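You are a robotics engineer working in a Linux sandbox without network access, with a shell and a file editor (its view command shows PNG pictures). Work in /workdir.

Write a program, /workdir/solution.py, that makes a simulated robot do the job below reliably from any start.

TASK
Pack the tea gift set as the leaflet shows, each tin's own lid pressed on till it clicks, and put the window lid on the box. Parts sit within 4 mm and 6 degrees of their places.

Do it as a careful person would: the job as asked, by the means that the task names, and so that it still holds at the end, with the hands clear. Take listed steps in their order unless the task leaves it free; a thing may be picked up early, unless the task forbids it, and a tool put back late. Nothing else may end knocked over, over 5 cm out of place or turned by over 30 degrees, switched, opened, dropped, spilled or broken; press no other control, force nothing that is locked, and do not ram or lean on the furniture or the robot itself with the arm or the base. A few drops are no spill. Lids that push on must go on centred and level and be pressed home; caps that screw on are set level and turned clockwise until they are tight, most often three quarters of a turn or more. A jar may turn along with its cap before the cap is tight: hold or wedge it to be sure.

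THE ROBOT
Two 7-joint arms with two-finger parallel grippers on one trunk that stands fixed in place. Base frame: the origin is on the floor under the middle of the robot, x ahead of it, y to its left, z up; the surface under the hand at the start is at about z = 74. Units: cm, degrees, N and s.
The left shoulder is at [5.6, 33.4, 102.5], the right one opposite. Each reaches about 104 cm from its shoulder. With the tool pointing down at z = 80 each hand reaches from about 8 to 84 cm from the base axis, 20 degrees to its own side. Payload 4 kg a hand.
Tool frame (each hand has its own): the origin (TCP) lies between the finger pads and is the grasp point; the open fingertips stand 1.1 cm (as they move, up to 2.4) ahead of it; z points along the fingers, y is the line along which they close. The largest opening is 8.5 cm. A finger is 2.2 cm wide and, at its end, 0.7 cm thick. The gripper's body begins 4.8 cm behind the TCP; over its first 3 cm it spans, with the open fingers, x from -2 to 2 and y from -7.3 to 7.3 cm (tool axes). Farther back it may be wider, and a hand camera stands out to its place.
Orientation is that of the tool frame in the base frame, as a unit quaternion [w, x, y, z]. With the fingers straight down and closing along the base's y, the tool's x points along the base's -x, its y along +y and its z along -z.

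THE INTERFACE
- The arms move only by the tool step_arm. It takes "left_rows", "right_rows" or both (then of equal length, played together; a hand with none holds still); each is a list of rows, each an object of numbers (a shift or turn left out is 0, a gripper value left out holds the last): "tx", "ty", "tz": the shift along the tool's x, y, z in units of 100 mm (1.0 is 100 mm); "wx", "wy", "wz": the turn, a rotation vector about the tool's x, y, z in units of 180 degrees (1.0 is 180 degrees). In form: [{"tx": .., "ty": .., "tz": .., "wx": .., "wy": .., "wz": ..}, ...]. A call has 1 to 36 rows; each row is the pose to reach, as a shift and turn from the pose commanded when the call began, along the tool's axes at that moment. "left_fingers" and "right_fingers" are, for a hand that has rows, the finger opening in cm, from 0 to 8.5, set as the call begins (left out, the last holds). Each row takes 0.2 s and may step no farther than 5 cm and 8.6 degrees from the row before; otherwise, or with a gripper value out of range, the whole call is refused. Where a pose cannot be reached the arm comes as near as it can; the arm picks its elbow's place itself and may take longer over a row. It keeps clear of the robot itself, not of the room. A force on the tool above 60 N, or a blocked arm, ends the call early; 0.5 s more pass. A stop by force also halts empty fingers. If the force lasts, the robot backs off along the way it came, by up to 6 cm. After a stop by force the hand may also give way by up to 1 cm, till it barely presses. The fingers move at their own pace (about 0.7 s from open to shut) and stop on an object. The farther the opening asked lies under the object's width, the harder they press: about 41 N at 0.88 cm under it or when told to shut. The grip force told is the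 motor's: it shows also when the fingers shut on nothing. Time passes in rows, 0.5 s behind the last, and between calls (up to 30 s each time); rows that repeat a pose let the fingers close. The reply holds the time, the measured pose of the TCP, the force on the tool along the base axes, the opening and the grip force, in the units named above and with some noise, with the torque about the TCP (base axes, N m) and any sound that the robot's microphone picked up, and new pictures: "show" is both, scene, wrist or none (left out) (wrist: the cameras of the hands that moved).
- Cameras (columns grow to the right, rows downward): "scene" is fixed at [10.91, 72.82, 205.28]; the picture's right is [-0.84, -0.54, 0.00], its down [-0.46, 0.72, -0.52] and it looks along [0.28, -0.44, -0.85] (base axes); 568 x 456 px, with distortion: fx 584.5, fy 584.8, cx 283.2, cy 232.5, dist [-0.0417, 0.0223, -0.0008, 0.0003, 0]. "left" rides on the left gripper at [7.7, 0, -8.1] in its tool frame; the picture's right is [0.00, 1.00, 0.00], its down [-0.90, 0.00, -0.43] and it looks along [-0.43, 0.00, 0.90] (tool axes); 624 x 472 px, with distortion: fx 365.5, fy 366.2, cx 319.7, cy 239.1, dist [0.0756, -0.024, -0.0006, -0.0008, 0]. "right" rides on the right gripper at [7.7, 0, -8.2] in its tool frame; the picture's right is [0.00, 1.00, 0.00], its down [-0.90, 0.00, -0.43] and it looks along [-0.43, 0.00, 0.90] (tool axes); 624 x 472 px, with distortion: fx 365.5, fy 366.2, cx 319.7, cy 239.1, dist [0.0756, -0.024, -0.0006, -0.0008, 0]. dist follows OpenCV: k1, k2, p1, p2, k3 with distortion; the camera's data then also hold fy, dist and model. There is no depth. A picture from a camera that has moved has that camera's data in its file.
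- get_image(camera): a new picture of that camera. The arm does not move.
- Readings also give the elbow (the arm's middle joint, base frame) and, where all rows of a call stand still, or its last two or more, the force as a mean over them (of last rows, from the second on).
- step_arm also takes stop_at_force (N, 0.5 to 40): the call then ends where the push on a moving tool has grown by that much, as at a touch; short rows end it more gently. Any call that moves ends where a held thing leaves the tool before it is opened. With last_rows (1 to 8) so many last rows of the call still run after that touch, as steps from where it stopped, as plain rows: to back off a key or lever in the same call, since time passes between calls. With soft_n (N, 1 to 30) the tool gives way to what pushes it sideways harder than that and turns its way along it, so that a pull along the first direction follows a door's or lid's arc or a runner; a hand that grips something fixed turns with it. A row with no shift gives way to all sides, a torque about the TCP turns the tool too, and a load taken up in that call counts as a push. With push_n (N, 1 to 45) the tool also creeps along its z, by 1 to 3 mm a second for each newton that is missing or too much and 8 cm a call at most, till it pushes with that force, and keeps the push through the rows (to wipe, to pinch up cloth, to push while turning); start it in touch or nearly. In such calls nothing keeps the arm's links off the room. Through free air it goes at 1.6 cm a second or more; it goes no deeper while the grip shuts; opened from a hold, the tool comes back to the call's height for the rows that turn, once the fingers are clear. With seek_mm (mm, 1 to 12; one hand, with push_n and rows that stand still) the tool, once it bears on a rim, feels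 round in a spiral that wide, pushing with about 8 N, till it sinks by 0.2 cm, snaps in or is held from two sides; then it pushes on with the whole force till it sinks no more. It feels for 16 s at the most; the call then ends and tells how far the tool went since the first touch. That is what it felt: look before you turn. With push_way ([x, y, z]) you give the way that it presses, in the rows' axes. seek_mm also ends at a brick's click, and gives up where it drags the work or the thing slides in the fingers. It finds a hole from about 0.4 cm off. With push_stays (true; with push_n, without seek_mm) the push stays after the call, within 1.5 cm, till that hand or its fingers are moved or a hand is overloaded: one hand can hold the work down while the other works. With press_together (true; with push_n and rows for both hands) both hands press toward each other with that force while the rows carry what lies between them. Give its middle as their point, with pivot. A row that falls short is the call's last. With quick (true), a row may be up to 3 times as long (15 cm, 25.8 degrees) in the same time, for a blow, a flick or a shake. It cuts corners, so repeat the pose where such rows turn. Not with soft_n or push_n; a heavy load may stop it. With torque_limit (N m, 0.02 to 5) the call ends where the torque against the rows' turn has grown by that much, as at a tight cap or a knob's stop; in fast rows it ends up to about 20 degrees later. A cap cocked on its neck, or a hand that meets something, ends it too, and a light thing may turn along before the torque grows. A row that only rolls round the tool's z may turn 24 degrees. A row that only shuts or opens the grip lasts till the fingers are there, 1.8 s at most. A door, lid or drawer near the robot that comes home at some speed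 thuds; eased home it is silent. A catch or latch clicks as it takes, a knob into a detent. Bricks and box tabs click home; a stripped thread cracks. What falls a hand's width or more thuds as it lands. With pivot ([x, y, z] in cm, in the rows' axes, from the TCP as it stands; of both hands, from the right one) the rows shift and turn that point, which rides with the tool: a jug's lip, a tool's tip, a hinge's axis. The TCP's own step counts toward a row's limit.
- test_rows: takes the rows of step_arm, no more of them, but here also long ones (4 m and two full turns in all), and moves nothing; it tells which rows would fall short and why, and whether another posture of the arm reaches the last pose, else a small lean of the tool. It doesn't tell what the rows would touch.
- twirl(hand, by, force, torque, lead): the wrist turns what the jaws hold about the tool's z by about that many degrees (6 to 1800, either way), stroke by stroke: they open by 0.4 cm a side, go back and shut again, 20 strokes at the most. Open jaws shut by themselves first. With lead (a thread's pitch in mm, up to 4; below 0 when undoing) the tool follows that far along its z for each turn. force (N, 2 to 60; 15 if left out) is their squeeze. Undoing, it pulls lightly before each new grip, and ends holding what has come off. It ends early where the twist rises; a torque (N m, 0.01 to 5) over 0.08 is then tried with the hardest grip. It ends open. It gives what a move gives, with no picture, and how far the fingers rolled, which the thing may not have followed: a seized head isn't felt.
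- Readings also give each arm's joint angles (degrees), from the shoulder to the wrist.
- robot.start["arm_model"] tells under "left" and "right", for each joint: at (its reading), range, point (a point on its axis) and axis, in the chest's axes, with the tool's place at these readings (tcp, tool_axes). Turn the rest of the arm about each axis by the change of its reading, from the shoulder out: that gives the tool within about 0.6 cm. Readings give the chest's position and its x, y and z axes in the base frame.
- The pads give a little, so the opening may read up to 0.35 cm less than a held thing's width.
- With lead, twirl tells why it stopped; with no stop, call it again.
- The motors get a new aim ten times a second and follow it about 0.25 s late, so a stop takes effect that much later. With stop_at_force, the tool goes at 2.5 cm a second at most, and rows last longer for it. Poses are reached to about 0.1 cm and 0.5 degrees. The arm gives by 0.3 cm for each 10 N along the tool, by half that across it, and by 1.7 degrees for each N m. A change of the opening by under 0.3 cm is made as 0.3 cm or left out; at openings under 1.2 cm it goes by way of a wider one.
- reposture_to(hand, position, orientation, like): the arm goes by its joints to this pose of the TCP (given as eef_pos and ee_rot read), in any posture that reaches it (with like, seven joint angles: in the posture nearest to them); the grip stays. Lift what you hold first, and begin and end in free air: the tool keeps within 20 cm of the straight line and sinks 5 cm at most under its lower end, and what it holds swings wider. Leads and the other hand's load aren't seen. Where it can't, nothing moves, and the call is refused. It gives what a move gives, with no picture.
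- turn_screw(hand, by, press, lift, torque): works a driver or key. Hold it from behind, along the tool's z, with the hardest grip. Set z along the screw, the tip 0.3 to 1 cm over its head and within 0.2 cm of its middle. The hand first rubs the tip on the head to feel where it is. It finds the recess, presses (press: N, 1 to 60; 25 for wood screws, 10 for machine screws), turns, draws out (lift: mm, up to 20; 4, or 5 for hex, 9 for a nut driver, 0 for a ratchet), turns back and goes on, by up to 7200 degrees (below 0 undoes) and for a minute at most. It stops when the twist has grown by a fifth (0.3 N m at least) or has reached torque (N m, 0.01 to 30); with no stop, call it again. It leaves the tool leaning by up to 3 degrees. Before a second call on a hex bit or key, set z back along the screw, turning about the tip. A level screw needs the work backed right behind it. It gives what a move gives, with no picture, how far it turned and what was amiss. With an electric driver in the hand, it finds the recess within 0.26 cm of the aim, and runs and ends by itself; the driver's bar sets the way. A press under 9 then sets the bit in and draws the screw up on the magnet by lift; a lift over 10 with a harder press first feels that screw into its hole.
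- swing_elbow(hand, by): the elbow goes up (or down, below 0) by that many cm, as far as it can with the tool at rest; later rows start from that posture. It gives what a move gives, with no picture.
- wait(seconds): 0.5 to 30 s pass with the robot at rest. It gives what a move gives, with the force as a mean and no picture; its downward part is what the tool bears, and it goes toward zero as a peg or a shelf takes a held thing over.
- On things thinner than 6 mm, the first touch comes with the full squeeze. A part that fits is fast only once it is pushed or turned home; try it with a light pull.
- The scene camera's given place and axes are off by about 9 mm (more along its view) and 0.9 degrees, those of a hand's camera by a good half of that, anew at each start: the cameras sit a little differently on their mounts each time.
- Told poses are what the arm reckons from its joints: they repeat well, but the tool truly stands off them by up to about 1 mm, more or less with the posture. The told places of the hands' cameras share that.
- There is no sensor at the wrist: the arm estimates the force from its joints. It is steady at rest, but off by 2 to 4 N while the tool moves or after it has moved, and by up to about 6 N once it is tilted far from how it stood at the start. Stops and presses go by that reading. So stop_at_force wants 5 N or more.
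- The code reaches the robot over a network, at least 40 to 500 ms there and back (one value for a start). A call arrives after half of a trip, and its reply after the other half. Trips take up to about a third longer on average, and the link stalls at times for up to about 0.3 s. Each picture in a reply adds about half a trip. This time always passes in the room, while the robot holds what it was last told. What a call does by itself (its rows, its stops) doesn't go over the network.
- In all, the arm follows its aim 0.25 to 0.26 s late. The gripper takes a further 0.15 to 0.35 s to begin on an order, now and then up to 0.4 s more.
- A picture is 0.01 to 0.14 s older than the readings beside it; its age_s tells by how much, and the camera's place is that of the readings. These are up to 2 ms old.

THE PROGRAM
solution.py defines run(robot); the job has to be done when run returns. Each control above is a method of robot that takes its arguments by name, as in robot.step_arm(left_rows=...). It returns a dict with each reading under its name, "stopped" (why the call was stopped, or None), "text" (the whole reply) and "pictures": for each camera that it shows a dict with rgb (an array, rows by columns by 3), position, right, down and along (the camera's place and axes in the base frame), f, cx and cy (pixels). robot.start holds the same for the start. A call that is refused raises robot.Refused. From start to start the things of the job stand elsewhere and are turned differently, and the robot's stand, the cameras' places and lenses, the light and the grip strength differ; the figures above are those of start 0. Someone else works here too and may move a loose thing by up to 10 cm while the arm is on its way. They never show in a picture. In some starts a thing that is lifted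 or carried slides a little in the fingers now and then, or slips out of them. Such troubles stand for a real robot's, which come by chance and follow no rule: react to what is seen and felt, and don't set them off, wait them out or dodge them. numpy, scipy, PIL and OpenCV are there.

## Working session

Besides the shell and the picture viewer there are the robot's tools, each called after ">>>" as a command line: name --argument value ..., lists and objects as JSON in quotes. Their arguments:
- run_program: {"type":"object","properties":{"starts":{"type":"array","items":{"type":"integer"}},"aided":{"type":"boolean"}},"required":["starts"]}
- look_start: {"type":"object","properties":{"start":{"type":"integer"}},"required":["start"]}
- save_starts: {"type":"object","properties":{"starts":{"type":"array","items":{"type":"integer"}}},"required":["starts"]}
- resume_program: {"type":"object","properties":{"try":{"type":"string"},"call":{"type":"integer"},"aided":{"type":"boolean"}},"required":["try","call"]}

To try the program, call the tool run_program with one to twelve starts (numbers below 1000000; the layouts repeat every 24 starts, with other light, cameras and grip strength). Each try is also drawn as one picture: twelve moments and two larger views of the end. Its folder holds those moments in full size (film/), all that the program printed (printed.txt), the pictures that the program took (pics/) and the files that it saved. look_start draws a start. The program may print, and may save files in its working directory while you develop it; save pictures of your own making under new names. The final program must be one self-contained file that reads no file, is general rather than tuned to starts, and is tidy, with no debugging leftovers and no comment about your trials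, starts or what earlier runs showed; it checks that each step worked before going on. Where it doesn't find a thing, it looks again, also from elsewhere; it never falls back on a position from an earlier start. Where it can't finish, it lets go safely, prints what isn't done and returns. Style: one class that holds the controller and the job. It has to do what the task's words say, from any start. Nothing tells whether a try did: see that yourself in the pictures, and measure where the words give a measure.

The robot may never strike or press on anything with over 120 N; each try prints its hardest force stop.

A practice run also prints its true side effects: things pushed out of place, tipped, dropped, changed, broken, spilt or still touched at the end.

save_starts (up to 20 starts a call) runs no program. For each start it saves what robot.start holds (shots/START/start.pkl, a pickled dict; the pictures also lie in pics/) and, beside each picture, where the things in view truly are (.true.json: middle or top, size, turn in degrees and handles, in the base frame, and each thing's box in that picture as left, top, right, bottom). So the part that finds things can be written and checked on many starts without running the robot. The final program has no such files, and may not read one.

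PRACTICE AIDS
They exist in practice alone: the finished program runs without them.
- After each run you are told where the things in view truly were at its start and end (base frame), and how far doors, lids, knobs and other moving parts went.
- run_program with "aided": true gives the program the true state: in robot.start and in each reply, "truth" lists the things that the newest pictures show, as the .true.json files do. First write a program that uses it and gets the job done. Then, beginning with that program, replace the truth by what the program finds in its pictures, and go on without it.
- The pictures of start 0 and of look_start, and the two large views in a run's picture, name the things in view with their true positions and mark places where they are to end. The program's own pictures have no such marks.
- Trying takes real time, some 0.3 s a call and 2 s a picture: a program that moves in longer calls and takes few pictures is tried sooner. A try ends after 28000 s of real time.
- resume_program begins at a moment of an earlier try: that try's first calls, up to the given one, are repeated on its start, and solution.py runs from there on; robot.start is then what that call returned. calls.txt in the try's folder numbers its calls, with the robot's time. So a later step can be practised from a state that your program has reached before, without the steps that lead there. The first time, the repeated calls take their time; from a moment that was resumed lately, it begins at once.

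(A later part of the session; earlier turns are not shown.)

```bash
cd /workdir && cat runs/025_start128/dev.txt | head -60; cat runs/025_start128/calls.txt | head -40; cat runs/025_start128/printed.txt
```

```text
[13 50] calib left [ 0.23  0.01  1.22 -0.46  0.23 -0.06  0.01] [-0.11  0.08  0.  ] dyaw -0.3 tilt 0.0/0
[23 83]     right at [ 63.14   6.47 101.8 ] e [ 0.18 -1.03  0.39] F [-0.8, 0.3, -0.6]  {'right hand out of reach, approached as far as the arm can': 'row 10 (row 10: joint 4 at its end (1 is at the shoulder); short by 0.6 cm and 1.0 degrees)'}
[25 92]     right at [62.95  6.05 97.24] e [-0.49 -1.1  -1.28] F [-0.7, 0.3, -0.7]  {'right hand out of reach, approached as far as the arm can': 'row 15 (row 15: joint 4 at its end (1 is at the shoulder); short by 0.3 cm and 3.0 degrees)'}
!! Stopped: the right hand didn't get where it was sent
!! Not packed: foam insert, jasmine tin, oolong tin, rose tin, smoked tin, jasmine lid, oolong lid, rose lid, smoked lid, cup 1, cup 2, cup 3, scoop, window lid
[26 98] END ['foam insert', 'jasmine tin', 'oolong tin', 'rose tin', 'smoked tin', 'jasmine lid', 'oolong lid', 'rose lid', 'smoked lid', 'cup 1', 'cup 2', 'cup 3', 'scoop', 'window lid'] cpu 6
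1 7.3 s reposture_to
2 14.4 s reposture_to
3 18.4 s reposture_to
4 19.6 s step_arm
5 24.8 s reposture_to
6 25.9 s step_arm
7 29.1 s reposture_to
8 30.2 s step_arm
9 33.7 s reposture_to
10 34.8 s step_arm
11 40.0 s step_arm
12 44.8 s step_arm
13 50.1 s step_arm
14 57.4 s step_arm
15 61.4 s reposture_to
16 62.5 s step_arm
17 67.8 s reposture_to
18 68.9 s step_arm
19 72.1 s reposture_to
20 73.2 s step_arm
21 76.6 s reposture_to
22 77.7 s step_arm
23 82.6 s step_arm
24 87.4 s step_arm
25 91.5 s step_arm
26 97.6 s step_arm
Stopped: the right hand didn't get where it was sent
Not packed: foam insert, jasmine tin, oolong tin, rose tin, smoked tin, jasmine lid, oolong lid, rose lid, smoked lid, cup 1, cup 2, cup 3, scoop, window lid
```

```bash
cd /workdir && cat src/a_geometry.py
```

```text
"""Packs the tea gift set as its leaflet shows. Lengths are in cm, angles in degrees.

The hand cameras find the parts by colour and measure them by fitting their known edges.
A pose is a 4 x 4 matrix; a part's frame has its origin in the middle of its foot, with z up.
"""
import itertools
from types import SimpleNamespace as Record

import cv2
import numpy as np
from numpy.linalg import inv, norm
from scipy.linalg import polar
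from scipy.ndimage import gaussian_filter1d
from scipy.optimize import least_squares, linear_sum_assignment
from scipy.spatial.transform import Rotation

TABLE_Z = 74.0
TRAVEL_Z = TABLE_Z + 7.4    # nothing but the leaflet stands this high
WORK_AREA = (24, 104, -75, 75)
ATTEMPTS = 6

SIDE = {"left": 1, "right": -1}
SHOULDER = {hand: np.array([5.6, 33.4 * side, 102.5]) for hand, side in SIDE.items()}
UPPER_ARM, FOREARM, WRIST_LENGTH = 42.0, 31.4, 30.95
EASY_POSTURE = [-20.0, 30.0, -5.0, 85.0, 0.0, 65.0, 10.0]
CAMERA_PLACE = np.array([7.7, 0, -8.1])

# The set. Pockets are given in the frame of the foam, which is that of the box but for height.
TIN_POCKETS = [(-9.9, 3.2), (-3.3, 3.2), (3.3, 3.2), (9.9, 3.2)]
CUP_POCKETS = [(-10.4, -3.4), (-4.6, -3.4), (1.2, -3.4)]
SCOOP_POCKET = (8.8, -3.4)
POCKET_SIZE = {"tin": (2.57,), "cup": (2.32,), "scoop": (4.1, 1.44)}
FOAM_HEIGHT, RIM_HEIGHT = 2.4, 4.0
SEAT_HEIGHT = {"foam": 0.4, "tin": 0.4, "lid": 4.7, "cup": 0.4, "scoop": 2.0, "cover": 2.4}
LEDGE_HEIGHT = {"foam": 1.0, "tin": 2.4, "lid": 0.9, "cup": 2.4, "scoop": 0.7, "cover": 1.6}    # of a part that misses its seat
TEA_COLOUR = {"jasmine": "green", "oolong": "blue", "rose": "pink", "smoked": "black"}
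SHEET_WIDTH, SHEET_DEPTH, SHEET_SLOPE = 42.0, 19.3, 62.0

# Outlines as (radius, height) or (half length, half width, height), from the foot upward.
PROFILE = {
    "tin": [(2.42, 0), (2.5, 0.1), (2.5, 4.1), (2.22, 5.2)],
    "lid": [(2.5, 0), (2.5, 1.24), (2.44, 1.3)],
    "cup": [(1.45, 0), (1.9, 0.55), (2.08, 1.4), (2.27, 3.8)],
    "scoop": [(4, 0.6, 0), (4, 1.25, 0.9), (4, 1.33, 1.9)],
    "foam": [(13.6, 6.7, 0), (13.6, 6.7, 2.4)],
    "cover": [(14.4, 7.5, 0), (14.4, 7.5, 4)],
    "box": [(14.4, 7.5, 0), (14.4, 7.5, 2.4), (14.0, 7.1, 4)],
}
ROUND = ("tin", "lid", "cup")

# How parts are held: grips as (x, y, heading, width) in the part's frame, how high the fingers' ends stay
# above its foot, and the tool's tilts. The window lid ("cover") is taken by its handle and the foam by a
# web between two pockets, where slanted fingers wedge and don't sink in.
TILTS = (0, 7, 14, 21, 28, 35)
WEBS = [(-0.75, -0.18, -50.1, 5.95), (-0.98, -0.2, 36.3, 3.65), (2.21, -0.22, -17.6, 2.6)]
GRIPS = {
    "foam": ([(x, y, heading + turn, width) for x, y, heading, width in WEBS for turn in (0, 180)], 0.6, (21, 28)),
    "tin": ([(0, 0, 0, 5.0)], 3.0, TILTS),
    "lid": ([(0, 0, 0, 5.0)], 0.25, TILTS),
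    "cup": ([(0, 0, 0, 4.5)], 2.7, TILTS),
    "scoop": ([(0, 0, 0, 2.65)], 1.0, TILTS),
    "cover": ([(0, 0, 0, 1.4)], 4.9, TILTS),
}

# How far a held part may slide and turn, with y the line along which the fingers close; foam also squashes.
SLIDE = {
    "foam": (0.6, 0.3, 0.6, 2, 5, 2, 0.06, 0.06),
    "tin": (0.6, 0.2, 0.6, 0, 0, 0),
    "lid": (0.6, 0.2, 0.4, 0, 6, 0),
    "cup": (0.6, 0.2, 0.6, 0, 0, 0),
    "scoop": (0.8, 0.2, 0.4, 0, 6, 0),
    "cover": (0.8, 0.3, 0.4, 1, 6, 2),
}

# Hue, saturation and value ranges in a picture that is balanced on the table's colour.
TABLE_RGB = np.array([92, 111, 132], np.float32)
COLOURS = {
    "glare": [(0, 360, 0, 0.06, 0.85, 9)],
    "green": [(88, 168, 0.24, 1, 0.08, 9)],
    "blue": [(203, 245, 0.60, 1, 0.20, 9), (205, 250, 0.15, 1, 0.72, 9)],
    "pink": [(290, 350, 0.08, 0.56, 0.28, 9), (290, 346, 0.5, 0.9, 0.2, 9), (350, 365, 0.12, 0.48, 0.5, 9)],
    "black": [(0, 360, 0, 1, 0, 0.17)],
    "grey": [(210, 420, 0, 0.18, 0.15, 0.85)],
    "tea": [(-25, 88, 0.13, 0.8, 0.10, 0.36), (0, 360, 0, 0.2, 0, 0.27)],
    "red": [(345, 368, 0.5, 1, 0.15, 9), (345, 364, 0.33, 1, 0.4, 9)],
    "yellow": [(28, 56, 0.33, 1, 0.28, 9), (28, 72, 0.28, 1, 0.48, 9)],
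    "cup": [(105, 196, 0.04, 0.24, 0.22, 9)],
    "paper": [(-30, 70, 0, 0.25, 0.45, 9), (0, 360, 0, 0.1, 0.5, 9)],
}
PRINTED_TINT = {"jasmine": (0.28, 0.45, 0.27), "oolong": (0.23, 0.22, 0.55),
                "rose": (0.50, 0.22, 0.28), "smoked": (0.35, 0.34, 0.31)}
# Directions in RGB in which the colour changes across an edge; ANY takes every change.
ANY, BRIGHT, PALE = np.zeros(3), np.array([0.7, 0.7, 0]), np.array([0.6, 0.6, 0.5])
GOLD, GOLD_ON_RED = np.array([0.6, 0.5, -0.6]), np.array([0.2, 1.0, 0])


# ---------------------------------------------------------------------------------- geometry

def frame(place=(0, 0, 0), turn=(0, 0, 0)):
    pose = np.eye(4)
    pose[:3, :3] = Rotation.from_rotvec(turn, degrees=True).as_matrix()
    pose[:3, 3] = place
    return pose


def upright(x, y, z, yaw=0.0):
    return frame((x, y, z), (0, 0, yaw))


def shifted(pose, by):
    return frame(by) @ pose


def raised(pose, by):
    return shifted(pose, (0, 0, by))


def strained(squash, shear=0.0):
    """Squeezes along y by a share, as the fingers squeeze something soft."""
    strain = np.eye(4)
    strain[:2, :2] = (1, shear), (shear, 1 - squash)
    return strain


def apply(pose, points):
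    return np.asarray(points, float) @ pose[:3, :3].T + pose[:3, 3]


def turn_of(pose):
    return Rotation.from_matrix(pose[:3, :3]).as_rotvec(degrees=True)


def yaw_of(pose):
    """The direction of a pose's x on the table, read from its y, which stays level."""
    return np.degrees(np.arctan2(-pose[..., 0, 1], pose[..., 1, 1]))


def wrap(angle):
    return (angle + 180) % 360 - 180


def apart(a, b):
    return norm(a[:2, 3] - b[:2, 3])


def ring(size, z, centre=(0, 0), count=48):
    """Points and tangents, counter-clockwise round a circle (radius,) or a rectangle (a, b)."""
    if len(size) == 1:
        angle = np.arange(count) * 2 * np.pi / count
        flat = size[0] * np.c_[np.cos(angle), np.sin(angle)]
        tangents = np.c_[-np.sin(angle), np.cos(angle), 0 * angle]
    else:
        corners = np.array([(1, -1), (1, 1), (-1, 1), (-1, -1), (1, -1)]) * size
        flat, tangents = [], []
        for a, b in zip(corners, corners[1:]):
            length = norm(b - a)
            for s in np.linspace(0.2, length - 0.2, max(4, round(count * length / sum(size) / 4))):
                flat.append(a + (b - a) * s / length)
                tangents.append([*(b - a) / length, 0])
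    return np.c_[np.add(flat, centre), np.full(len(flat), z)], np.array(tangents)


def corners_of(kind):
    """Points whose convex hull is the part's body."""
    if kind in ROUND:
        return np.vstack([ring((r,), z)[0] for r, z in PROFILE[kind]])
    return np.array([(sx * a, sy * b, z) for a, b, z in PROFILE[kind] for sx in (1, -1) for sy in (1, -1)])


def block(xs, ys, zs):
    return np.array(list(itertools.product(xs, ys, zs)), float)


BODY = {kind: corners_of(kind) for kind in PROFILE}
# The convex pieces that hide what lies behind a part; the window lid has two windows.
OPAQUE = {kind: [BODY[kind]] for kind in PROFILE}
OPAQUE["cover"] = [block((-4.3, 4.3), (-7.5, 7.5), (3.7, 4))] + [
    block(xs, ys, zs) * (side, side, 1) for side in (1, -1) for xs, ys, zs in (
        ((12.7, 14.4), (-7.5, 7.5), (3.7, 4)), ((14.1, 14.4), (-7.5, 7.5), (0, 4)),
        ((-14.4, 14.4), (5.7, 7.5), (3.7, 4)), ((-14.4, 14.4), (7.2, 7.5), (0, 4)))]


def outside(points, size, centre=(0, 0)):
    """How far points lie outside a circle (radius,) or a rectangle (a, b), seen from above."""
    offset = points[..., :2] - centre
    return norm(offset, axis=-1) - size[0] if len(size) == 1 else (abs(offset) - size).max(-1)


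def footprint(kind):
    return tuple(np.max(PROFILE[kind], axis=0)[:-1])


def height(kind):
    return 6.5 if kind == "cover" else PROFILE[kind][-1][-1]


def on_table(pose):
    return abs(pose[2, 3] - TABLE_Z) < 1e-6


def top_of(part):
    return apply(part.pose, BODY[part.kind])[:, 2].max() + height(part.kind) - PROFILE[part.kind][-1][-1]


def covers(part, pose):
    """Whether a pose lies on the ground that a part takes up."""
    middle = apply(inv(part.pose), pose[:3, 3])
    if part.kind == "leaflet":
        return outside(middle, (SHEET_WIDTH / 2, 40), (0, 40)) < 0
    return outside(middle, footprint(part.kind)) < 0


def pockets():
    return ([("tin", at) for at in TIN_POCKETS] + [("cup", at) for at in CUP_POCKETS]
            + [("scoop", SCOOP_POCKET)])


def on_sheet(across, up):
    """Points of the leaflet's sloping sheet; its frame lies in the middle of its front edge."""
    slope = np.radians(SHEET_SLOPE)
    across, up = np.broadcast_arrays(across, up)
    return np.stack([across, up * np.cos(slope), up * np.sin(slope) + 0.2], -1)


def tip_reach(gap):
    """How far the fingertips stand ahead of the TCP."""
    return np.interp(gap, [0, 3, 5, 6.5, 8.5], [2.4, 2.35, 2.1, 1.75, 1.1])


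def tool_axes(heading, tilt):
    """Fingers down, the camera standing out toward `heading`, the tips leaning that way by `tilt`."""
    return frame(turn=(0, 0, heading)) @ frame(turn=(0, -tilt, 0)) @ frame(turn=(180, 0, 0))


def finger_pieces(gap):
    """The corners of the convex pieces of both fingers, in the tool frame."""
    tip, pieces = tip_reach(gap), []
    for side in (1, -1):
        for half, spans in ((1.1, [(0, 0, 0.7), (3.8, 0, 0.7)]), (0.7, [(0.8, 0.7, 1.3), (3.8, 0.7, 1.3)]),
                            (1.9, [(4.0, 0, 3.3), (6.0, -0.8, 4.6)])):
            pieces.append(np.array([(x, side * (gap / 2 + y), tip - back)
                                    for back, *ys in spans for y in ys for x in (-half, half)]))
    return pieces


def hand_spheres(gap):
    """The hand, its camera and the wrist as rows of x, y, z and radius in the tool frame."""
    rows = [(7.9, 0, -9, 3.3), (0, 0, -15, 5.5), (6.5, 0, -18, 5.2), (0, 0, -31, 6.5)]
    rows += [(x, y, -4.8, 0.4) for x in (-2, 2) for y in np.linspace(-7.3, 7.3, 7)]
    for piece in finger_pieces(gap):
        low, high = piece[:4], piece[4:]
        low, high = (np.vstack([c, (c + c[[1, 3, 0, 2]]) / 2]) for c in (low, high))
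        rows += [(*point, 0) for share in (0, 0.25, 0.6) for point in low + share * (high - low)]
    return np.array(rows)
```

```bash
cd /workdir && cat src/b_vision.py
```

```text
# ---------------------------------------------------------------------------------- pictures

def like_colour(pixels, colour, width):
    """Which pixels have nearly this colour's tint, and roughly its brightness."""
    ratio = np.log((pixels + 1.0) / (colour + 1.0))
    return (np.ptp(ratio, axis=-1) < width) & (abs(ratio.mean(-1)) < 2.5 * width)


def balanced(rgb, table_rgb):
    """A picture with the table brought to its nominal colour; what is overexposed stays white."""
    rgb = cv2.GaussianBlur(rgb.astype(np.float32), (0, 0), 0.8)
    pixels = rgb[::4, ::4]
    table = like_colour(pixels, table_rgb, 0.22)
    gain = TABLE_RGB / (np.median(pixels[table], axis=0) if table.mean() > 0.2 else table_rgb)
    glare = np.clip((rgb.min(2, keepdims=True) - 225) / 25, 0, 1)
    return (1 - glare) * gain * (rgb + 3 * np.maximum(rgb - 240, 0)) + glare * 255


def make_view(picture, table_rgb, correction):
    """A colour-balanced picture with its camera; `correction` is the mount's error and the zoom."""
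    told = np.eye(4)
    told[:3] = np.c_[picture["right"], picture["down"], picture["along"], picture["position"]]
    rgb = balanced(picture["rgb"], table_rgb).astype(np.float32)
    view = Record(rgb=rgb, hsv=cv2.cvtColor(rgb / 255, cv2.COLOR_RGB2HSV), told=told, masks={}, foam=None,
                  focal=np.array([picture["f"], picture.get("fy", picture["f"])]),
                  centre=np.array([picture["cx"], picture["cy"]]),
                  distortion=picture.get("dist", np.zeros(5)), clear=np.ones(rgb.shape[:2], np.float32))
    set_camera(view, correction)
    return view


def set_camera(view, correction):
    view.camera = view.told @ frame(correction[:3], correction[3:6])
    view.zoom = 1 + correction[6] / 100


def project(view, points):
    local = (points - view.camera[:3, 3]) @ view.camera[:3, :3]
    depth = np.maximum(local[..., 2], 0.5)
    x, y = local[..., 0] / depth, local[..., 1] / depth
    k1, k2, p1, p2 = view.distortion[:4]
    r2 = np.minimum(x * x + y * y, 1.6)
    radial = 1 + k1 * r2 + k2 * r2 * r2
    bent = np.stack([x * radial + 2 * p1 * x * y + p2 * (r2 + 2 * x * x),
                     y * radial + p1 * (r2 + 2 * y * y) + 2 * p2 * x * y], -1)
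    return bent * view.focal * view.zoom + view.centre


def sample(image, pixels):
    """The image's values at an array of pixels (rows, columns, 2); zero outside of it."""
    return cv2.remap(image, np.clip(pixels, -9999, 9999).astype(np.float32), None, cv2.INTER_LINEAR)


def table_colour(picture):
    """The table's colour in this camera and light: the commonest one in the middle of the work area."""
    view = make_view(picture, TABLE_RGB, np.zeros(7))
    pixels = sample(picture["rgb"], project(view, grid(38, 78, -40, 40, 2) + (0, 0, TABLE_Z))).reshape(-1, 3)
    likely = like_colour(pixels, TABLE_RGB, 0.6) & (pixels.max(1) > 50)
    return pixels[np.argmax(likely * like_colour(pixels, pixels[:, None], 0.16).sum(1))]


def hull_mask(view, pieces, margin=0):
    """The pixels that convex pieces, given by their corners, cover."""
    mask = np.zeros(view.clear.shape, np.uint8)
    for corners in pieces:
        cv2.fillConvexPoly(mask, cv2.convexHull(project(view, corners).round().astype(np.int32)), 1)
    return cv2.dilate(mask, np.ones((2 * margin + 1,) * 2, np.uint8)) > 0


def without(view, mask):
    """The same view with more of it hidden."""
    return Record(**{**vars(view), "clear": view.clear * ~mask})


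def past(view, parts):
    """The same view without what these parts cover."""
    return without(view, hull_mask(view, [apply(part.pose, piece) for part in parts for piece in OPAQUE[part.kind]], 4))


def colour_mask(view, names):
    if names not in view.masks:
        hue, saturation, value = cv2.split(view.hsv)
        mask = np.zeros(hue.shape, bool)
        for h0, h1, s0, s1, v0, v1 in (row for name in names for row in COLOURS[name]):
            mask |= (((hue - h0) % 360 <= h1 - h0) & (saturation >= s0) & (saturation <= s1 + 0.01)
                     & (value >= v0) & (value <= v1))
        view.masks[names] = mask.astype(np.float32)
    return view.masks[names]


def colour_votes(views, names, points):
    """For each point, how many views show one of these colours there, and how many can tell."""
    hits = seen = 0
    for view in views:
        pixels = project(view, points)
        clear, hit = sample(view.clear, pixels), sample(colour_mask(view, names), pixels)
        hits = hits + clear * hit
        seen = seen + clear * np.maximum(hit, 1 - sample(colour_mask(view, ("glare",)), pixels))
    return hits, seen


def colour_share(views, names, points):
    hits, seen = colour_votes(views, names, points[None])
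    return hits.sum() / max(seen.sum(), 1e-6)


# ---------------------------------------------------------------------------------- edge models

def edge(points, tangents, change=ANY):
    """Rows of point, tangent and the change of colour toward the tangent's left."""
    return np.c_[points, tangents, np.tile(change, (len(points), 1))]


def strip(size, width, z, change, centre=(0, 0), count=48):
    """Both edges of a narrow band that stands out from what lies beside it."""
    return np.vstack([edge(*ring(np.add(size, side * width / 2), z, centre, count), side * change)
                      for side in (1, -1)])


def pocket_edges(kind, centre, z):
    return edge(*ring(POCKET_SIZE[kind], z, centre), -BRIGHT)


def silhouette(kind, view, pose, count=56):
    hull = cv2.convexHull(project(view, apply(pose, BODY[kind])).astype(np.float32), returnPoints=False)
    path = BODY[kind][np.r_[hull[:, 0], hull[0]]]
    sides = np.diff(path, axis=0)
    ends = np.r_[0, np.cumsum(norm(sides, axis=1))]
    at = (np.arange(count) + 0.5) * ends[-1] / count
    k = np.searchsorted(ends, at) - 1
    tangents = sides[k] / norm(sides[k], axis=1, keepdims=True)
    return edge(path[k] + (at - ends[k])[:, None] * tangents, tangents)


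def edges_of(kind, view, pose):
    """The edges that a part of this kind shows in a view, in its own frame."""
    if kind == "box":
        return strip((13.85, 6.95), 0.32, 4, BRIGHT, count=120)
    if kind == "foam":
        return np.vstack([edge(*ring(footprint(kind), FOAM_HEIGHT, count=140), BRIGHT)]
                         + [pocket_edges(*pocket, FOAM_HEIGHT)[::2] for pocket in pockets()])
    if kind == "cover":
        return np.vstack([edge(*ring(footprint(kind), 4, count=100))]
                         + [strip((4.7, 6.2), 0.24, 4, GOLD_ON_RED, (x, 0), 60) for x in (-8.5, 8.5)])
    if kind == "leaflet":
        half, up = SHEET_WIDTH / 2, np.linspace(0.5, 20, 30)
        rising = np.tile(on_sheet(0, 1) - on_sheet(0, 0), (len(up), 1))
        return np.vstack([edge(on_sheet(np.linspace(-half, half, 40), 0), [(1, 0, 0)] * 40, BRIGHT),
                          edge(on_sheet(half, up), rising, BRIGHT), edge(on_sheet(-half, up), -rising, BRIGHT)])
    edges = [silhouette(kind, view, pose)]
    eye = apply(inv(pose), view.camera[:3, 3])
    if kind == "lid":
        edges.append(strip((1.63,), 0.15, 1.3, GOLD, count=32))
    elif kind == "cup":
        edges.append(strip((2.145,), 0.26, 3.8, PALE, count=36))
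    elif kind == "scoop":
        x = np.linspace(-3.8, 3.8, 14)
        edges += [edge(np.c_[x, np.full(14, y + side * 0.14), np.full(14, 1.9)], [(1, 0, 0)] * 14, -side * BRIGHT)
                  for y in (-1.19, 1.19) for side in (1, -1)]
    elif kind == "tin":
        edges.append(edge(*ring((2.12,), 5.2, count=32), -PALE))
        for z, side in itertools.product((0.55, 3.6), (1, -1)):
            line = edge(*ring((2.5,), z + side * 0.06), -side * GOLD)
            sight = eye - line[:, :3]
            edges.append(line[(line[:, :2] * sight[:, :2]).sum(1) / 2.5 > 0.3 * norm(sight, axis=1)])
    return np.vstack(edges)


# ---------------------------------------------------------------------------------- edge fitting

def probe(view, edges, pose, nudges, offsets):
    """Looks across each visible model edge: where it lies, how it moves, what edges the picture has."""
    points = apply(pose, edges[:, :3])
    at = project(view, points)
    seen = sample(view.clear, at[None])[0] > 0.99
    if view.foam is not None:
        local = apply(inv(view.foam), points)
        seen &= (outside(local, footprint("foam")) > 0) | (local[:, 2] > FOAM_HEIGHT - 0.05)
    if not seen.any():
        return None
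    edges, at = edges[seen], at[seen]
    along = project(view, apply(pose, edges[:, :3] + 0.01 * edges[:, 3:6])) - at
    normal = along[:, ::-1] * (1, -1) / (norm(along, axis=1, keepdims=True) + 1e-9)
    slopes = np.stack([((project(view, apply(pose @ nudge, edges[:, :3])) - at) * normal).sum(1) * 100
                       for nudge in nudges], 1)
    line = at[:, None] + offsets[None, :, None] * normal[:, None]
    change = sample(view.rgb, line + normal[:, None]) - sample(view.rgb, line - normal[:, None])
    wanted = edges[:, None, 6:]
    contrast = np.where(wanted.any(2), np.maximum((change * wanted).sum(2), 0), norm(change, axis=2))
    before, after = np.roll(contrast, 1, 1), np.roll(contrast, -1, 1)
    peak = (contrast > before) & (contrast >= after) & (contrast > 7) & (sample(view.clear, line) > 0.99)
    peak[:, [0, -1]] = False
    exact = offsets + 0.25 * (before - after) / np.minimum(before - 2 * contrast + after, -1e-6)
    return edges[:, :3], at, normal, slopes, peak * contrast / (contrast + 20), exact


def best_shift(slopes, strength, offsets, width):
    """The move, within `width` of the span, that puts the most model edges on picture edges."""
    random, rows = np.random.default_rng(0), np.arange(len(slopes))
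    best = np.zeros(slopes.shape[1])
    scans = np.vstack([np.outer(np.linspace(-2, 2, 81), axis) for axis in np.eye(len(best))])
    for share in (1, 0.6, 0.35, 0.2, 0.1):
        blur = max(1.5, 0.15 * share * width * np.percentile(norm(slopes, axis=1), 80))
        support = np.minimum(gaussian_filter1d(strength, blur, axis=1, mode="constant") * blur * 2.5, 0.9)
        tries = np.vstack([scans, random.uniform(-share, share, (700, len(best)))])
        moves = np.clip(best + tries * width, -width, width)
        columns = np.clip((moves @ slopes.T - offsets[0]) * 2 + 0.5, 0, len(offsets) - 1).astype(int)
        best = moves[np.argmax(support[rows, columns].mean(1) * (1 - 0.03 * (moves ** 2).sum(1)))]
    return best


def fit(views, model, pose, span, pivot=np.eye(4)):
    """Moves `pose` till the model's edges lie on the views'.

    `model` is a kind of part or an array of edges. `span` bounds three shifts, three turns and, for a
    soft thing, a squash and a shear, all in the frame `pivot`. The result's quality is the share of the
    edges in sight that were found.
    """
    axes = np.diag(np.r_[span, 0.0, 0.0][:8])[np.nonzero(span)[0]]

    def move(by):
        shift, turn, strain = np.split(by @ axes, (3, 6))
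        return pivot @ frame(shift, turn) @ strained(*strain) @ inv(pivot)

    nudges = [move(row / 100) for row in np.eye(len(axes))]
    moved = np.zeros(len(axes))
    for width, reach in ((1, 40), (0.3, 16), (0, 6), (0, 5), (0, 4)):
        offsets = np.arange(-reach, reach + 0.1, 0.5)
        probes = [(view, probe(view, edges_of(model, view, pose) if isinstance(model, str) else model,
                               pose, nudges, offsets)) for view in views]
        probes = [(view, found) for view, found in probes if found]
        if sum(len(found[0]) for _, found in probes) < 16:
            return Record(pose=pose, quality=0.0, matches=[])
        points, at, normal, slopes, strength, exact = map(np.concatenate, zip(*(f for _, f in probes)))
        if width:
            step = best_shift(slopes, strength, offsets, width)
        else:
            nearest = (np.arange(len(at)), np.argmax(strength * np.exp(-(offsets / 3) ** 2), axis=1))
            miss, trust = exact[nearest] * (strength[nearest] > 0), strength[nearest]
            step = np.zeros(len(axes))
            for _ in range(5):
                weighted = slopes.T * trust / (1 + (miss - slopes @ step) ** 2) * min(1, 60 / len(at))
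                step = np.linalg.solve(weighted @ slopes + 4 * np.eye(len(axes)), weighted @ miss - 4 * moved)
        pose, moved = pose @ move(step), moved + step
    good = (trust > 0) & (abs(miss - slopes @ step) < 1.6)
    owner = np.concatenate([np.full(len(found[0]), k) for k, (_, found) in enumerate(probes)])
    pixels = at + miss[:, None] * normal
    matches = [(view, *(array[good & (owner == k)] for array in (points, pixels, normal)))
               for k, (view, _) in enumerate(probes)]
    return Record(pose=pose, quality=good.mean(), matches=matches)


def fit_widely(views, model, pose, span, pivot=np.eye(4)):
    """The best of a fit close to the pose and of fits farther out."""
    fits = [fit(views, model, pose, np.multiply(span, share), pivot) for share in (0.4, 1, 2)]
    return max(zip(fits, (0.04, 0.02, 0)), key=lambda pair: pair[0].quality + pair[1])[0]


def solve_camera(matches, pose, correction):
    """The camera correction and box pose that explain the box's edges in all views, and the worst miss."""
    def misses(values):
        box = pose @ upright(values[7], values[8], 0, values[9])
        for view, points, pixels, normal in matches:
            set_camera(view, values[:7])
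            yield ((project(view, apply(box, points)) - pixels) * normal).sum(1)

    spread = np.array([0.5, 0.5, 0.7, 0.5, 0.5, 0.5, 0.3])
    values = least_squares(lambda v: np.concatenate([*misses(v), 2 * v[:7] / spread]),
                           np.r_[correction, 0, 0, 0], loss="soft_l1").x
    worst = max(np.percentile(abs(miss), 70) for miss in misses(values))
    return values[:7], pose @ upright(values[7], values[8], 0, values[9]), worst


# ---------------------------------------------------------------------------------- finding parts

def colours_of(part):
    if part.kind in ("tin", "lid"):
        extra = {"tin": ("tea", "black"), "lid": ("grey",) if part.tea == "smoked" else ()}[part.kind]
        return (TEA_COLOUR[part.tea],) + extra
    return ({"cup": "cup", "cover": "red", "leaflet": "paper"}.get(part.kind, "yellow"),)


def pattern(kind, points):
    """Seen from above: where a part shows its colour, where it does not, and at what height."""
    if kind == "leaflet":
        beyond = outside(points, (SHEET_WIDTH / 2, 0.9), (0, 0.9))
        return beyond < 0, (beyond > 0.8) & (beyond < 3) & (points[..., 1] < 1.8), 1.2
    beyond = outside(points, footprint(kind))
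    if kind == "box":
        return abs(beyond + 0.6) < 0.35, (abs(beyond - 1.8) < 0.8) | (abs(beyond + 3) < 0.8), 3.7
    gaps = {"foam": [(POCKET_SIZE[k], at) for k, at in pockets() if k != "scoop"],
            "cover": [((4.2, 5.7), (x, 0)) for x in (-8.5, 8.5)]}.get(kind, [])
    within = np.min([outside(points, *gap) for gap in gaps] + [np.ones_like(beyond)], axis=0)
    level = PROFILE[kind][-1][-1] * (1 if gaps else 0.7)
    return (beyond < -0.1) & (within > 0.1), (abs(beyond - 1.1) < 0.6) | (within < -0.9), level


def grid(x0, x1, y0, y1, cell):
    x, y = np.meshgrid(np.arange(x0, x1 + 1e-6, cell), np.arange(y0, y1 + 1e-6, cell))
    return np.stack([x, y, 0 * x], -1)


def candidates(views, kind, colours, foot, count):
    """The upright poses at this height where the views best show a part's pattern."""
    x0, x1, y0, y1 = WORK_AREA
    small = kind in ROUND or kind == "scoop"
    cell, radius = (0.3, 6) if small else (0.5, 24 if kind == "leaflet" else 19)
    local = grid(-radius, radius, -radius, radius, cell)
    ground = grid(x0 - radius, x1 + radius, y0 - radius, y1 + radius, cell)
    hits, seen = colour_votes(views, colours, ground + (0, 0, foot + pattern(kind, local)[2]))
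    votes = ((2 * hits - seen) / np.maximum(seen, 1)).astype(np.float32)
    yaws = {"foam": range(0, 360, 3), "leaflet": range(-120, -59, 2), "scoop": range(0, 180, 8)}.get(
        kind, [0] if kind in ROUND else range(0, 180, 3))
    best = best_yaw = -np.inf
    for yaw in yaws:
        own, other, _ = pattern(kind, apply(upright(0, 0, 0, -yaw), local))
        score = cv2.matchTemplate(votes, (own / own.sum() - other / other.sum()).astype(np.float32) / 2,
                                  cv2.TM_CCORR)
        best, best_yaw = np.maximum(best, score), np.where(score > best, yaw, best_yaw)
    poses = []
    while len(poses) < count and best.max() > 0.2:
        row, column = np.unravel_index(np.argmax(best), best.shape)
        poses.append(upright(x0 + column * cell, y0 + row * cell, foot, best_yaw[row, column]))
        cv2.circle(best, (int(column), int(row)), round(3 / cell), 0, -1)
    return poses


def looks_like(part, views, pose):
    """Whether the colours at a pose are those of this part."""
    if part.kind not in ROUND:
        return True
    top = PROFILE[part.kind][-1][1]
    face = apply(pose, np.vstack([ring((r,), top)[0] for r in (0.5, 0.9, 1.2)]))
    if part.kind != "tin":
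        side = apply(pose, ring((footprint(part.kind)[0] - 0.15,), top - 0.6)[0])
        return colour_share(views, colours_of(part), np.vstack([face, side])) > 0.4
    wall = apply(pose, np.vstack([ring((r,), z)[0] for r, z in ((2.2, 5.1), (2.35, 4.3), (2.4, 3), (2.4, 1.5))]))
    shares = {tea: 0.06 if tea == "smoked" else colour_share(views, (colour,), wall)
              for tea, colour in TEA_COLOUR.items()}
    mouth = apply(pose, ring((1.63,), top)[0])
    return (max(shares, key=shares.get) == part.tea and colour_share(views, ("tea", "black"), face) > 0.7
            and colour_share(views, ("yellow",), np.vstack([face, mouth])) < 0.05)


def locate(part, views, perched=False):
    """The poses at which the views show this part, the surest first.

    It is sought upright on the table and, with `perched`, also lying on other things, maybe aslant.
    """
    fitter, yaw, count = (fit, 0, 8) if part.kind in ROUND else (fit_widely, 5, 3)
    fits = [fitter(views, part.kind, guess, (1, 1, 0, 0, 0, yaw))
            for guess in candidates(views, part.kind, colours_of(part), TABLE_Z, count)]
    for foot in TABLE_Z + np.arange(1, 6, 1.5) if perched else ():
        for guess in candidates(views, part.kind, colours_of(part), foot, count):
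            rough = fit_widely(views, part.kind, guess, (0.8, 0.8, 0.8, 9, 9, yaw))
            fits.append(fit(views, part.kind, rough.pose, (0.4, 0.4, 0.5, 4, 4, yaw)))
    fits.sort(key=lambda found: -found.quality - 0.12 * on_table(found.pose))
    return [found.pose for found in fits
            if found.quality > 0.5 and found.pose[2, 3] > TABLE_Z - 0.3 and looks_like(part, views, found.pose)]


def rim_matches(views, guess):
    """The box's rim as found in each view on its own, for cameras that aren't calibrated yet."""
    matches = []
    for view in views:
        rough = fit([view], "box", guess, (2.2, 2.2, 1.5, 0, 0, 3))
        fine = fit([view], "box", rough.pose, (0.3, 0.3, 0.5, 1.5, 1.5, 0.7))
        matches += fine.matches if fine.quality > 0.7 else []
    return matches


def read_order(views, leaflet):
    """The teas from left to right in the leaflet's view from above, or None if it can't be read."""
    spots, tints = grid(-0.45, 0.45, -0.45, 0.45, 0.15).reshape(-1, 3), []
    for x, _ in TIN_POCKETS:
        points = apply(leaflet, on_sheet(13.45 + 0.42 * x + spots[:, 0], 6.1 + spots[:, 1]))[None]
        colours = np.vstack([sample(view.rgb, project(view, points))[sample(view.clear, project(view, points)) > 0.99]
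                             for view in views])
        if not len(colours):
            return None
        tints.append(np.median(colours / (colours.sum(1, keepdims=True) + 1), axis=0))
    misses = norm(np.array(tints)[:, None] - list(PRINTED_TINT.values()), axis=2)
    places, teas = linear_sum_assignment(misses)
    return [list(PRINTED_TINT)[k] for k in teas] if misses[places, teas].mean() < 0.08 else None
```

```bash
cd /workdir && cat src/c_planning.py; sed -n 1,300p src/d_packer.py
```

```text
# ---------------------------------------------------------------------------------- planning

def azimuth(hand, poses):
    return np.degrees(np.arctan2(poses[..., 1, 3] - SHOULDER[hand][1], poses[..., 0, 3] - SHOULDER[hand][0]))


def twist(hand, poses):
    """How far the wrist is rolled from where its camera stands out away from the shoulder."""
    return wrap(SIDE[hand] * (yaw_of(poses) + 180 - azimuth(hand, poses)) + 23) - 23


def between(hand, start, goal, shares):
    """Tool poses on the straight way from start to goal, rolling the way that the wrist allows."""
    roll = SIDE[hand] * (twist(hand, goal) - twist(hand, start)) + azimuth(hand, goal) - azimuth(hand, start)
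    lean = turn_of(inv(start) @ upright(0, 0, 0, -roll) @ goal)
    poses = np.array([upright(0, 0, 0, share * roll) @ start @ frame(turn=share * lean) for share in shares])
    poses[:, :3, 3] = start[:3, 3] + np.outer(shares, goal[:3, 3] - start[:3, 3])
    return poses, abs(roll) + norm(lean)


def clearance(poses, spheres, obstacles):
    """For each tool pose, the least room between spheres that ride with the tool and the obstacles."""
    points = spheres[:, :3] @ poses[:, :3, :3].transpose(0, 2, 1) + poses[:, None, :3, 3]
    room = np.full(len(poses), 9.0)
    for part in obstacles:
        local = apply(inv(part.pose), points)
        if part.kind == "leaflet":
            slope = np.radians(SHEET_SLOPE)
            beside = outside(local, (SHEET_WIDTH / 2, SHEET_DEPTH / 2), (0, SHEET_DEPTH / 2))
            above = local[..., 2] * np.cos(slope) - local[..., 1] * np.sin(slope)
        elif part.kind == "box":
            beside, above = abs(outside(local, (14.05, 7.15))) - 0.35, local[..., 2] - 4
        else:
            beside, above = outside(local, footprint(part.kind)), local[..., 2] - height(part.kind)
        gaps = np.where((beside > 0) & (above > 0), np.hypot(beside, above), np.maximum(beside, above))
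        room = np.minimum(room, (gaps - spheres[:, 3]).min(1) - (0.8 if part.kind == "leaflet" else 0))
    return room


def strain(hand, poses):
    """How unwelcome tool poses are to the arm; infinite where it can't take them."""
    wrist = poses[:, :3, 3] - WRIST_LENGTH * poses[:, :3, 2] - SHOULDER[hand]
    reach, roll = norm(wrist, axis=1), twist(hand, poses)
    # With the elbow on top, neither the upper arm should stand upright nor the wrist be straight.
    along = (UPPER_ARM ** 2 - FOREARM ** 2 + reach ** 2) / (2 * reach)
    rise = np.arcsin(wrist[:, 2] / reach) + np.arccos(np.clip(along / UPPER_ARM, -1, 1))
    level = wrist[:, :2] / norm(wrist[:, :2], axis=1, keepdims=True)
    forearm = wrist - UPPER_ARM * np.c_[level * np.cos(rise)[:, None], np.sin(rise)]
    bend = np.degrees(np.arccos((forearm * poses[:, :3, 2]).sum(1) / norm(forearm, axis=1)))
    cost = (0.02 * reach + 0.3 * np.maximum(reach - 67, 0) + 0.002 * abs(roll + 23)
            + 0.2 * np.maximum(np.degrees(rise) - 72, 0) + 0.2 * np.maximum(22 - bend, 0))
    return np.where((reach > 27) & (reach < 72.3) & (roll > -175) & (roll < 130), cost, np.inf)


def effort(hand, poses, gap, obstacles):
    """The cost of coming down on tool poses from the height of travel."""
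    room = clearance(poses, hand_spheres(gap), obstacles)
    crowding = np.where(room > 0.03, 3 * np.maximum(0.7 - room, 0), np.inf)
    return np.maximum(strain(hand, poses), strain(hand, raised(poses, 6))) + crowding


def holds(kind):
    """The ways to hold a part: the tool's pose in the part's frame, the width and the tool's tilt."""
    grips, lowest, tilts = GRIPS[kind]
    for (x, y, heading, width), tilt in itertools.product(grips, tilts):
        pad = lowest + 0.5 * np.cos(np.radians(tilt)) + 1.1 * np.sin(np.radians(tilt))
        tool = frame((x, y, pad)) @ tool_axes(heading, tilt) @ frame((0, 0, 0.5 - tip_reach(width)))
        yield Record(tool=tool, width=width, tilt=tilt, cost=0.05 * tilt + 10 / width)


def variants(kind, pose):
    """The poses that are the same as this one for a part of this kind."""
    step = 6 if kind in ROUND else 360 if kind == "foam" else 180
    return np.array([pose @ upright(0, 0, 0, yaw) for yaw in range(0, 360, step)])


def best_variant(hand, kind, pose, hold, gap, obstacles):
    """The cost and the variant of a part's pose that suits a hand with this hold best."""
    poses = variants(kind, pose)
    costs = effort(hand, poses @ hold.tool, gap, obstacles)
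    return costs.min(), poses[np.argmin(costs)]


def route(hand, start, goal, spheres, obstacles):
    """Stations from start to goal; where the straight way is barred, they swerve toward the robot."""
    best = None
    for limit in (999, 74, 68, 62, 56, 50, 44):
        first, last = (shifted(pose, (min(limit - pose[0, 3], 0), 0, 0)) for pose in (start, goal))
        stations = [start, first, last, goal]
        path = np.vstack([between(hand, a, b, np.linspace(0, 1, 14))[0] for a, b in zip(stations, stations[1:])])
        reach = norm(path[:, :3, 3] - WRIST_LENGTH * path[:, :3, 2] - SHOULDER[hand], axis=1)
        room = np.minimum(clearance(path, spheres, obstacles), 73 - reach)
        margin = room.min() - min(room[0], room[-1], 2)
        if best is None or margin > best[0] + 0.2:
            best = margin, stations[1:]
    return best[1]


def end_first(target, end, above):
    """The foam's pose with one end (1 or -1) dipped to this height above its seat, so that its sides enter like scissors."""
    return target @ frame((13.42 * end, 0, above), (0, 6 * end, 0)) @ frame((-13.6 * end, 0, 0))


def parked(hand):
    return shifted(tool_axes(0, 0), (48, 52 * SIDE[hand], 98))


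def camera_over(hand, point, roll, tilt, distance):
    """The tool pose whose camera has this point in the free part of its picture."""
    pose = tool_axes(azimuth(hand, frame(point)) + SIDE[hand] * roll, tilt)
    return shifted(pose, point - apply(pose, CAMERA_PLACE + distance * np.array([-0.3, 0, 0.954])))


# ---------------------------------------------------------------------------------- the robot

def new_part(kind, name, tea=None, pocket=(0, 0)):
    return Record(kind=kind, name=name, tea=tea, pocket=pocket, pose=None, packed=False)


class TeaSetPacker:
    """Drives the arms and does the job. A step that doesn't work raises RuntimeError."""

    def __init__(self, robot):
        self.robot, self.reply = robot, robot.start
        self.aim = {hand: self.tool(hand) for hand in SIDE}
        self.correction = {hand: np.zeros(7) for hand in SIDE}
        self.table_rgb = {}
        self.working = None
        self.load = None
        self.ground = []
        self.nudges = itertools.cycle((4, -5, 0, 7))
        self.clicked = False
        self.box, self.leaflet = new_part("box", "box"), new_part("leaflet", "leaflet")
        self.foam, self.cover = new_part("foam", "foam insert"), new_part("cover", "window lid")
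        self.tins = {tea: new_part("tin", f"{tea} tin", tea) for tea in TEA_COLOUR}
        self.lids = {tea: new_part("lid", f"{tea} lid", tea) for tea in TEA_COLOUR}
        self.cups = [new_part("cup", f"cup {n + 1}", pocket=at) for n, at in enumerate(CUP_POCKETS)]
        self.scoop = new_part("scoop", "scoop", pocket=SCOOP_POCKET)
        self.parts = [self.foam, *self.tins.values(), *self.lids.values(), *self.cups, self.scoop, self.cover]

    # ------------------------------------------------------------------------------ moving

    def tool(self, hand):
        w, x, y, z = self.reply[f"{hand}_ee_rot"]
        return frame(self.reply[f"{hand}_eef_pos"], Rotation.from_quat([x, y, z, w]).as_rotvec(degrees=True))

    def gap(self, hand):
        return self.reply[f"{hand}_finger_gap"]

    def obstacles(self, but=None):
        return [part for part in (self.box, self.leaflet, *self.parts) if part is not but and part.pose is not None]

    def call(self, control, **arguments):
        try:
            self.reply = control(**arguments)
        except self.robot.Refused as refusal:
            raise RuntimeError(f"a move was refused: {refusal}") from refusal
        self.clicked |= "snap" in str(self.reply.get("heard"))

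    def play(self, hand, poses, fingers=None, look=False, **options):
        """Runs through poses in one call and keeps track of the commanded pose. Tells why it stopped."""
        steps = inv(self.aim[hand]) @ np.array([*poses, poses[-1]])
        rows = [dict(zip(("tx", "ty", "tz", "wx", "wy", "wz"), map(float, (*step[:3, 3] / 10, *turn_of(step) / 180))))
                for step in steps]
        if fingers is not None:
            options[f"{hand}_fingers"] = float(np.clip(fingers, 0, 8.5))
        self.call(self.robot.step_arm, **{f"{hand}_rows": rows}, show="wrist" if look else "none", **options)
        self.aim[hand], stopped = poses[-1], self.reply["stopped"]
        if stopped and "left the tool" in stopped:
            if self.load:
                self.load.part.pose = self.tool(hand) @ inv(self.load.hold.tool)
            self.aim[hand], self.load = self.tool(hand), None
            raise RuntimeError("it slipped out of the fingers")
        return stopped

    def glide(self, hand, goal, fingers=None, look=False):
        """Moves straight through free air, starting and ending gently."""
        start = self.aim[hand]
        distance, angle = norm(goal[:3, 3] - start[:3, 3]), between(hand, start, goal, [1])[1]
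        legs = int(max(distance / 90, angle / 160)) + 1
        share = np.linspace(0, 1, int(1.5 * max(distance / 4.5, angle / 8) / legs) + 3)[1:]
        for leg in range(legs):
            poses = between(hand, start, goal, (leg + share * share * (3 - 2 * share)) / legs)[0]
            stopped = self.play(hand, poses, fingers, look and leg == legs - 1)
            miss = inv(self.aim[hand]) @ self.tool(hand)
            weight = 1 if norm(miss[:3, 3]) > 0.25 else 0.5
            self.aim[hand] = self.aim[hand] @ frame(weight * miss[:3, 3], weight * turn_of(miss))
            if stopped or norm(miss[:3, 3]) > 1.2 or norm(turn_of(miss)) > 5:
                raise RuntimeError(f"the {hand} hand didn't get where it was sent")

    def swing(self, hand, goal):
        """Takes an empty hand to a pose high above the table by its joints, into an easy posture."""
        x, y, z, w = map(float, Rotation.from_matrix(goal[:3, :3]).as_quat())
        try:
            self.call(self.robot.reposture_to, hand=hand, position=goal[:3, 3].tolist(), orientation=[w, x, y, z],
                      like=EASY_POSTURE)
            self.aim[hand] = self.tool(hand)
        except RuntimeError:
            self.glide(hand, goal)

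    def lower(self, hand, goal, look=False):
        """Comes straight down to the goal, slowly at the end, and stops at a touch. Tells whether it did."""
        drop = self.aim[hand][2, 3] - goal[2, 3]
        poses = [raised(goal, z) for z in (*np.arange(drop - 0.5, 1.1, -0.5), 1, 0.7, 0.45, 0.2) if z < drop]
        touched = self.play(hand, [*poses[-34:], goal], look=look, stop_at_force=7)
        if touched:
            self.aim[hand] = raised(goal, self.tool(hand)[2, 3] - goal[2, 3])
        return bool(touched)

    def feel_along(self, hand, stations):
        """Moves slowly through stations and stops at a firm touch."""
        stations = [self.aim[hand], *stations]
        poses = [pose for a, b in zip(stations, stations[1:]) for pose in between(hand, a, b, (0.25, 0.5, 0.75, 1, 1))[0]]
        if self.play(hand, poses, stop_at_force=12):
            self.aim[hand] = self.tool(hand)

    def aloft(self, pose):
        """The same tool pose at the height at which the fingers and their load clear the things below."""
        held = self.load and self.load.part
        if held:
            lowest = apply(pose @ inv(self.load.hold.tool), BODY[held.kind])[:, 2].min()
        else:
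            lowest = pose[2, 3] + 2.4 * pose[2, 2] - 1.1 * abs(pose[2, 0])
        tops = [top_of(part) + 0.9 for part in self.parts if part is not held and part.pose is not None]
        return raised(pose, max([TRAVEL_Z, *tops]) - lowest)

    def rise(self, hand):
        above = self.aloft(self.aim[hand])
        if above[2, 3] > self.aim[hand][2, 3] + 0.3:
            self.glide(hand, above)

    def spheres(self, hand):
        """The hand and its load, for judging the room around them."""
        spheres = hand_spheres(self.gap(hand))
        if not self.load:
            return spheres
        size = footprint(self.load.part.kind)
        top = PROFILE[self.load.part.kind][-1][-1]
        skin = np.vstack([ring(np.multiply(size, share), z, count=24)[0] for share, z in ((0.4, 0), (1, 0), (1, top))])
        return np.vstack([spheres, np.c_[apply(inv(self.load.hold.tool), skin), np.zeros(len(skin))]])

    def use(self, hand):
        """Has the other hand make way."""
        if self.working not in (None, hand):
            self.park(self.working)
        self.working = hand

    def travel(self, hand, goal, fingers=None, look=False):
        """Goes to a pose at or above the height of travel."""
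        self.use(hand)
        self.rise(hand)
        fixtures = [part for part in self.obstacles() if part is self.leaflet]
        *stations, goal = route(hand, self.aim[hand], goal, self.spheres(hand), fixtures)
        for station in stations:
            if min(apart(station, self.aim[hand]), apart(station, goal)) > 0.5:
                self.glide(hand, station, fingers)
        self.glide(hand, goal, fingers, look)

    def park(self, hand):
        """Takes a hand out of the way and unwinds its arm."""
        try:
            self.travel(hand, parked(hand))
        except RuntimeError:
            self.glide(hand, raised(self.aim[hand], 8))
        if np.abs(np.subtract(self.reply[f"{hand}_joint angles"], EASY_POSTURE)).max() > 35:
            self.swing(hand, parked(hand))
        self.working = None

    # ------------------------------------------------------------------------------ looking

    def view(self, hand):
        """The newest picture of a hand's camera, without what the fingers and the packed foam hide."""
        picture = self.reply["pictures"][hand]
        if hand not in self.table_rgb:
            self.table_rgb[hand] = table_colour(picture)
        view = make_view(picture, self.table_rgb[hand], self.correction[hand])
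        view.foam = self.foam.pose if self.foam.packed else None
        fingers = [apply(self.tool(hand), piece) for piece in finger_pieces(self.gap(hand))]
        return without(view, hull_mask(view, fingers, 7 if self.correction[hand].any() else 25))

    def look_from(self, hand, pose):
        self.travel(hand, pose, fingers=8.5, look=True)
        return self.view(hand)

    def overview(self, hand, nudge=0):
        """Pictures of a hand's half of the table from high above."""
        self.use(hand)
        if self.aim[hand][2, 3] < 96:
            self.travel(hand, parked(hand))
        views = []
        for x, y in ((38.6, 13), (38.6, 45), (68.6, 45), (68.6, 13)):
            self.swing(hand, shifted(tool_axes(0, 25.6), (x - nudge, SIDE[hand] * (y + nudge), 111.3)))
            self.play(hand, [self.aim[hand]] * (1 if self.gap(hand) > 8.3 else 5), fingers=8.5, look=True)
            views.append(self.view(hand))
        return views

    def calibrate(self, hand, views):
        """Measures how a hand's camera sits on its mount, from the box's rim seen from several sides."""
        for rolls in ((70, -20, -110), (30, -60, 100), (-90, 0, 60)):
            guesses = candidates(views, "box", ("yellow",), TABLE_Z, 6)
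            guesses += [] if self.box.pose is None else [self.box.pose]
            box = max(guesses, key=lambda guess: sum(len(m[1]) for m in rim_matches(views, guess)), default=None)
            if box is None or not rim_matches(views, box):
                views = self.overview(hand, 5) + self.overview(hand, -12)
                continue
            views = views + [self.look_from(hand, camera_over(hand, box[:3, 3] + (0, 0, 4), roll, tilt, distance))
                             for roll, tilt, distance in zip(rolls, (10, 15, 0), (33, 25, 30))]
            correction, worst = self.correction[hand], np.inf
            for _ in range(2):
                matches = rim_matches(views, box)
                if len(matches) >= 4:
                    correction, box, worst = solve_camera(matches, box, correction)
                for view in views:
                    set_camera(view, correction)
            if worst < 3:
                self.correction[hand], self.box.pose = correction, box
                return
            views = self.overview(hand, 3)
        raise RuntimeError("the box wasn't found")

    def find(self, part, views, perched=False):
        """Looks for a loose part in the views and notes its pose. Tells whether it was there."""
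        for pose in locate(part, views, perched):
            taken = (part.kind, "leaflet", "box") if on_table(pose) else (part.kind, "leaflet")
            if not any(covers(other, pose) for other in self.obstacles(but=part) if other.kind in taken):
                part.pose = pose
                return True
        return False

    def take_stock(self, views, lost=None):
        """Finds the box and the loose parts anew; a lost one may lie anywhere."""
        for box in locate(self.box, views)[:1]:
            self.move_box(min(variants("box", box), key=lambda pose: norm(turn_of(inv(pose) @ self.box.pose))))
        loose = sorted((part for part in self.parts if not part.packed), key=lambda part: part is lost)
        for part in loose:
            part.pose = None
        for part in loose:
            self.find(part, views, perched=part is lost)

    def look_round(self):
        """Pictures of the whole table, each time from other places."""
        nudge, hands = next(self.nudges), sorted(SIDE, key=lambda hand: hand != self.working)
        return [view for hand in hands for view in self.overview(hand, nudge)]

    def read_leaflet(self, views):
        """Gives the teas their pockets in the leaflet's order and turns the plan of the box as it shows."""
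        for _ in range(4):
            order = self.find(self.leaflet, views) and read_order(views, self.leaflet.pose)
            if order:
                for tea, pocket in zip(order, TIN_POCKETS):
                    self.tins[tea].pocket = self.lids[tea].pocket = pocket
                self.box.pose = min(variants("box", self.box.pose),
                                    key=lambda pose: abs(wrap(yaw_of(pose) - yaw_of(self.leaflet.pose))))
                return
            views = self.look_round()
        raise RuntimeError("the leaflet can't be read")

    def survey(self):
        """Calibrates the cameras, reads the leaflet and finds the parts."""
        views = []
        for hand in SIDE:
            self.swing(hand, parked(hand))
        for hand in SIDE:
            own = self.overview(hand)
            self.calibrate(hand, own)
            views += own
        self.read_leaflet(views)
        self.take_stock(views)
        if any(part.pose is None for part in self.parts):
            self.take_stock(views + self.look_round())
        places = np.array([part.pose[:2, 3] for part in self.obstacles(but=self.leaflet)], np.float32)
        self.ground = [(x, y) for x, y, _ in grid(*WORK_AREA, 3).reshape(-1, 3)
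                       if cv2.pointPolygonTest(cv2.convexHull(places), (x, y), True) > -1.5]

    def search(self, part):
        for _ in range(3):
            self.take_stock(self.look_round(), lost=part)
            if part.pose is not None:
                return
        raise RuntimeError(f"the {part.name} wasn't found")

    def look_at(self, hand, pose, rolls, distance):
        """A picture of a thing from the best pose with one of these rolls that the arm reaches."""
        poses = np.array([camera_over(hand, pose[:3, 3], roll, tilt, distance)
                          for roll in rolls for tilt in (15, 25, 35, 45, 55)])
        costs = effort(hand, poses, 8.5, self.obstacles()) + 4 * (1 + poses[:, 2, 2])
        return self.look_from(hand, poses[np.argmin(costs)])

    def inspect(self, parts):
        """Looks at packed parts from two sides; what doesn't sit at its place counts as loose again."""
        views = [self.look_at(self.working, self.box.pose, rolls, 32) for rolls in ((0, 30, 60), (-60, -90, -120))]
        for part in parts:
            turns = (0, 0, 0) if part.kind in ROUND else (0, 5 if part is self.scoop else 2, 2)
            found = fit_widely(views, part.kind, part.pose, (0.5, 0.5, 0.5, *turns))
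            self.note(part, found)
            too_high = (apply(found.pose, BODY[part.kind]) - apply(part.pose, BODY[part.kind]))[:, 2].max()
            if (found.quality < 0.45 or not looks_like(part, views, found.pose)
                    or apart(found.pose, part.pose) > 0.8 or too_high > 0.55):
                print(f"{part.name}: it doesn't sit at its place")
                part.packed, part.pose = False, None

    def note(self, part, found):
        pass

    # ------------------------------------------------------------------------------ handling

    def place_of(self, part):
        return self.box.pose @ upright(*part.pocket, SEAT_HEIGHT[part.kind])

    def move_box(self, pose):
        self.box.pose = pose
        for part in self.parts:
            if part.packed:
```

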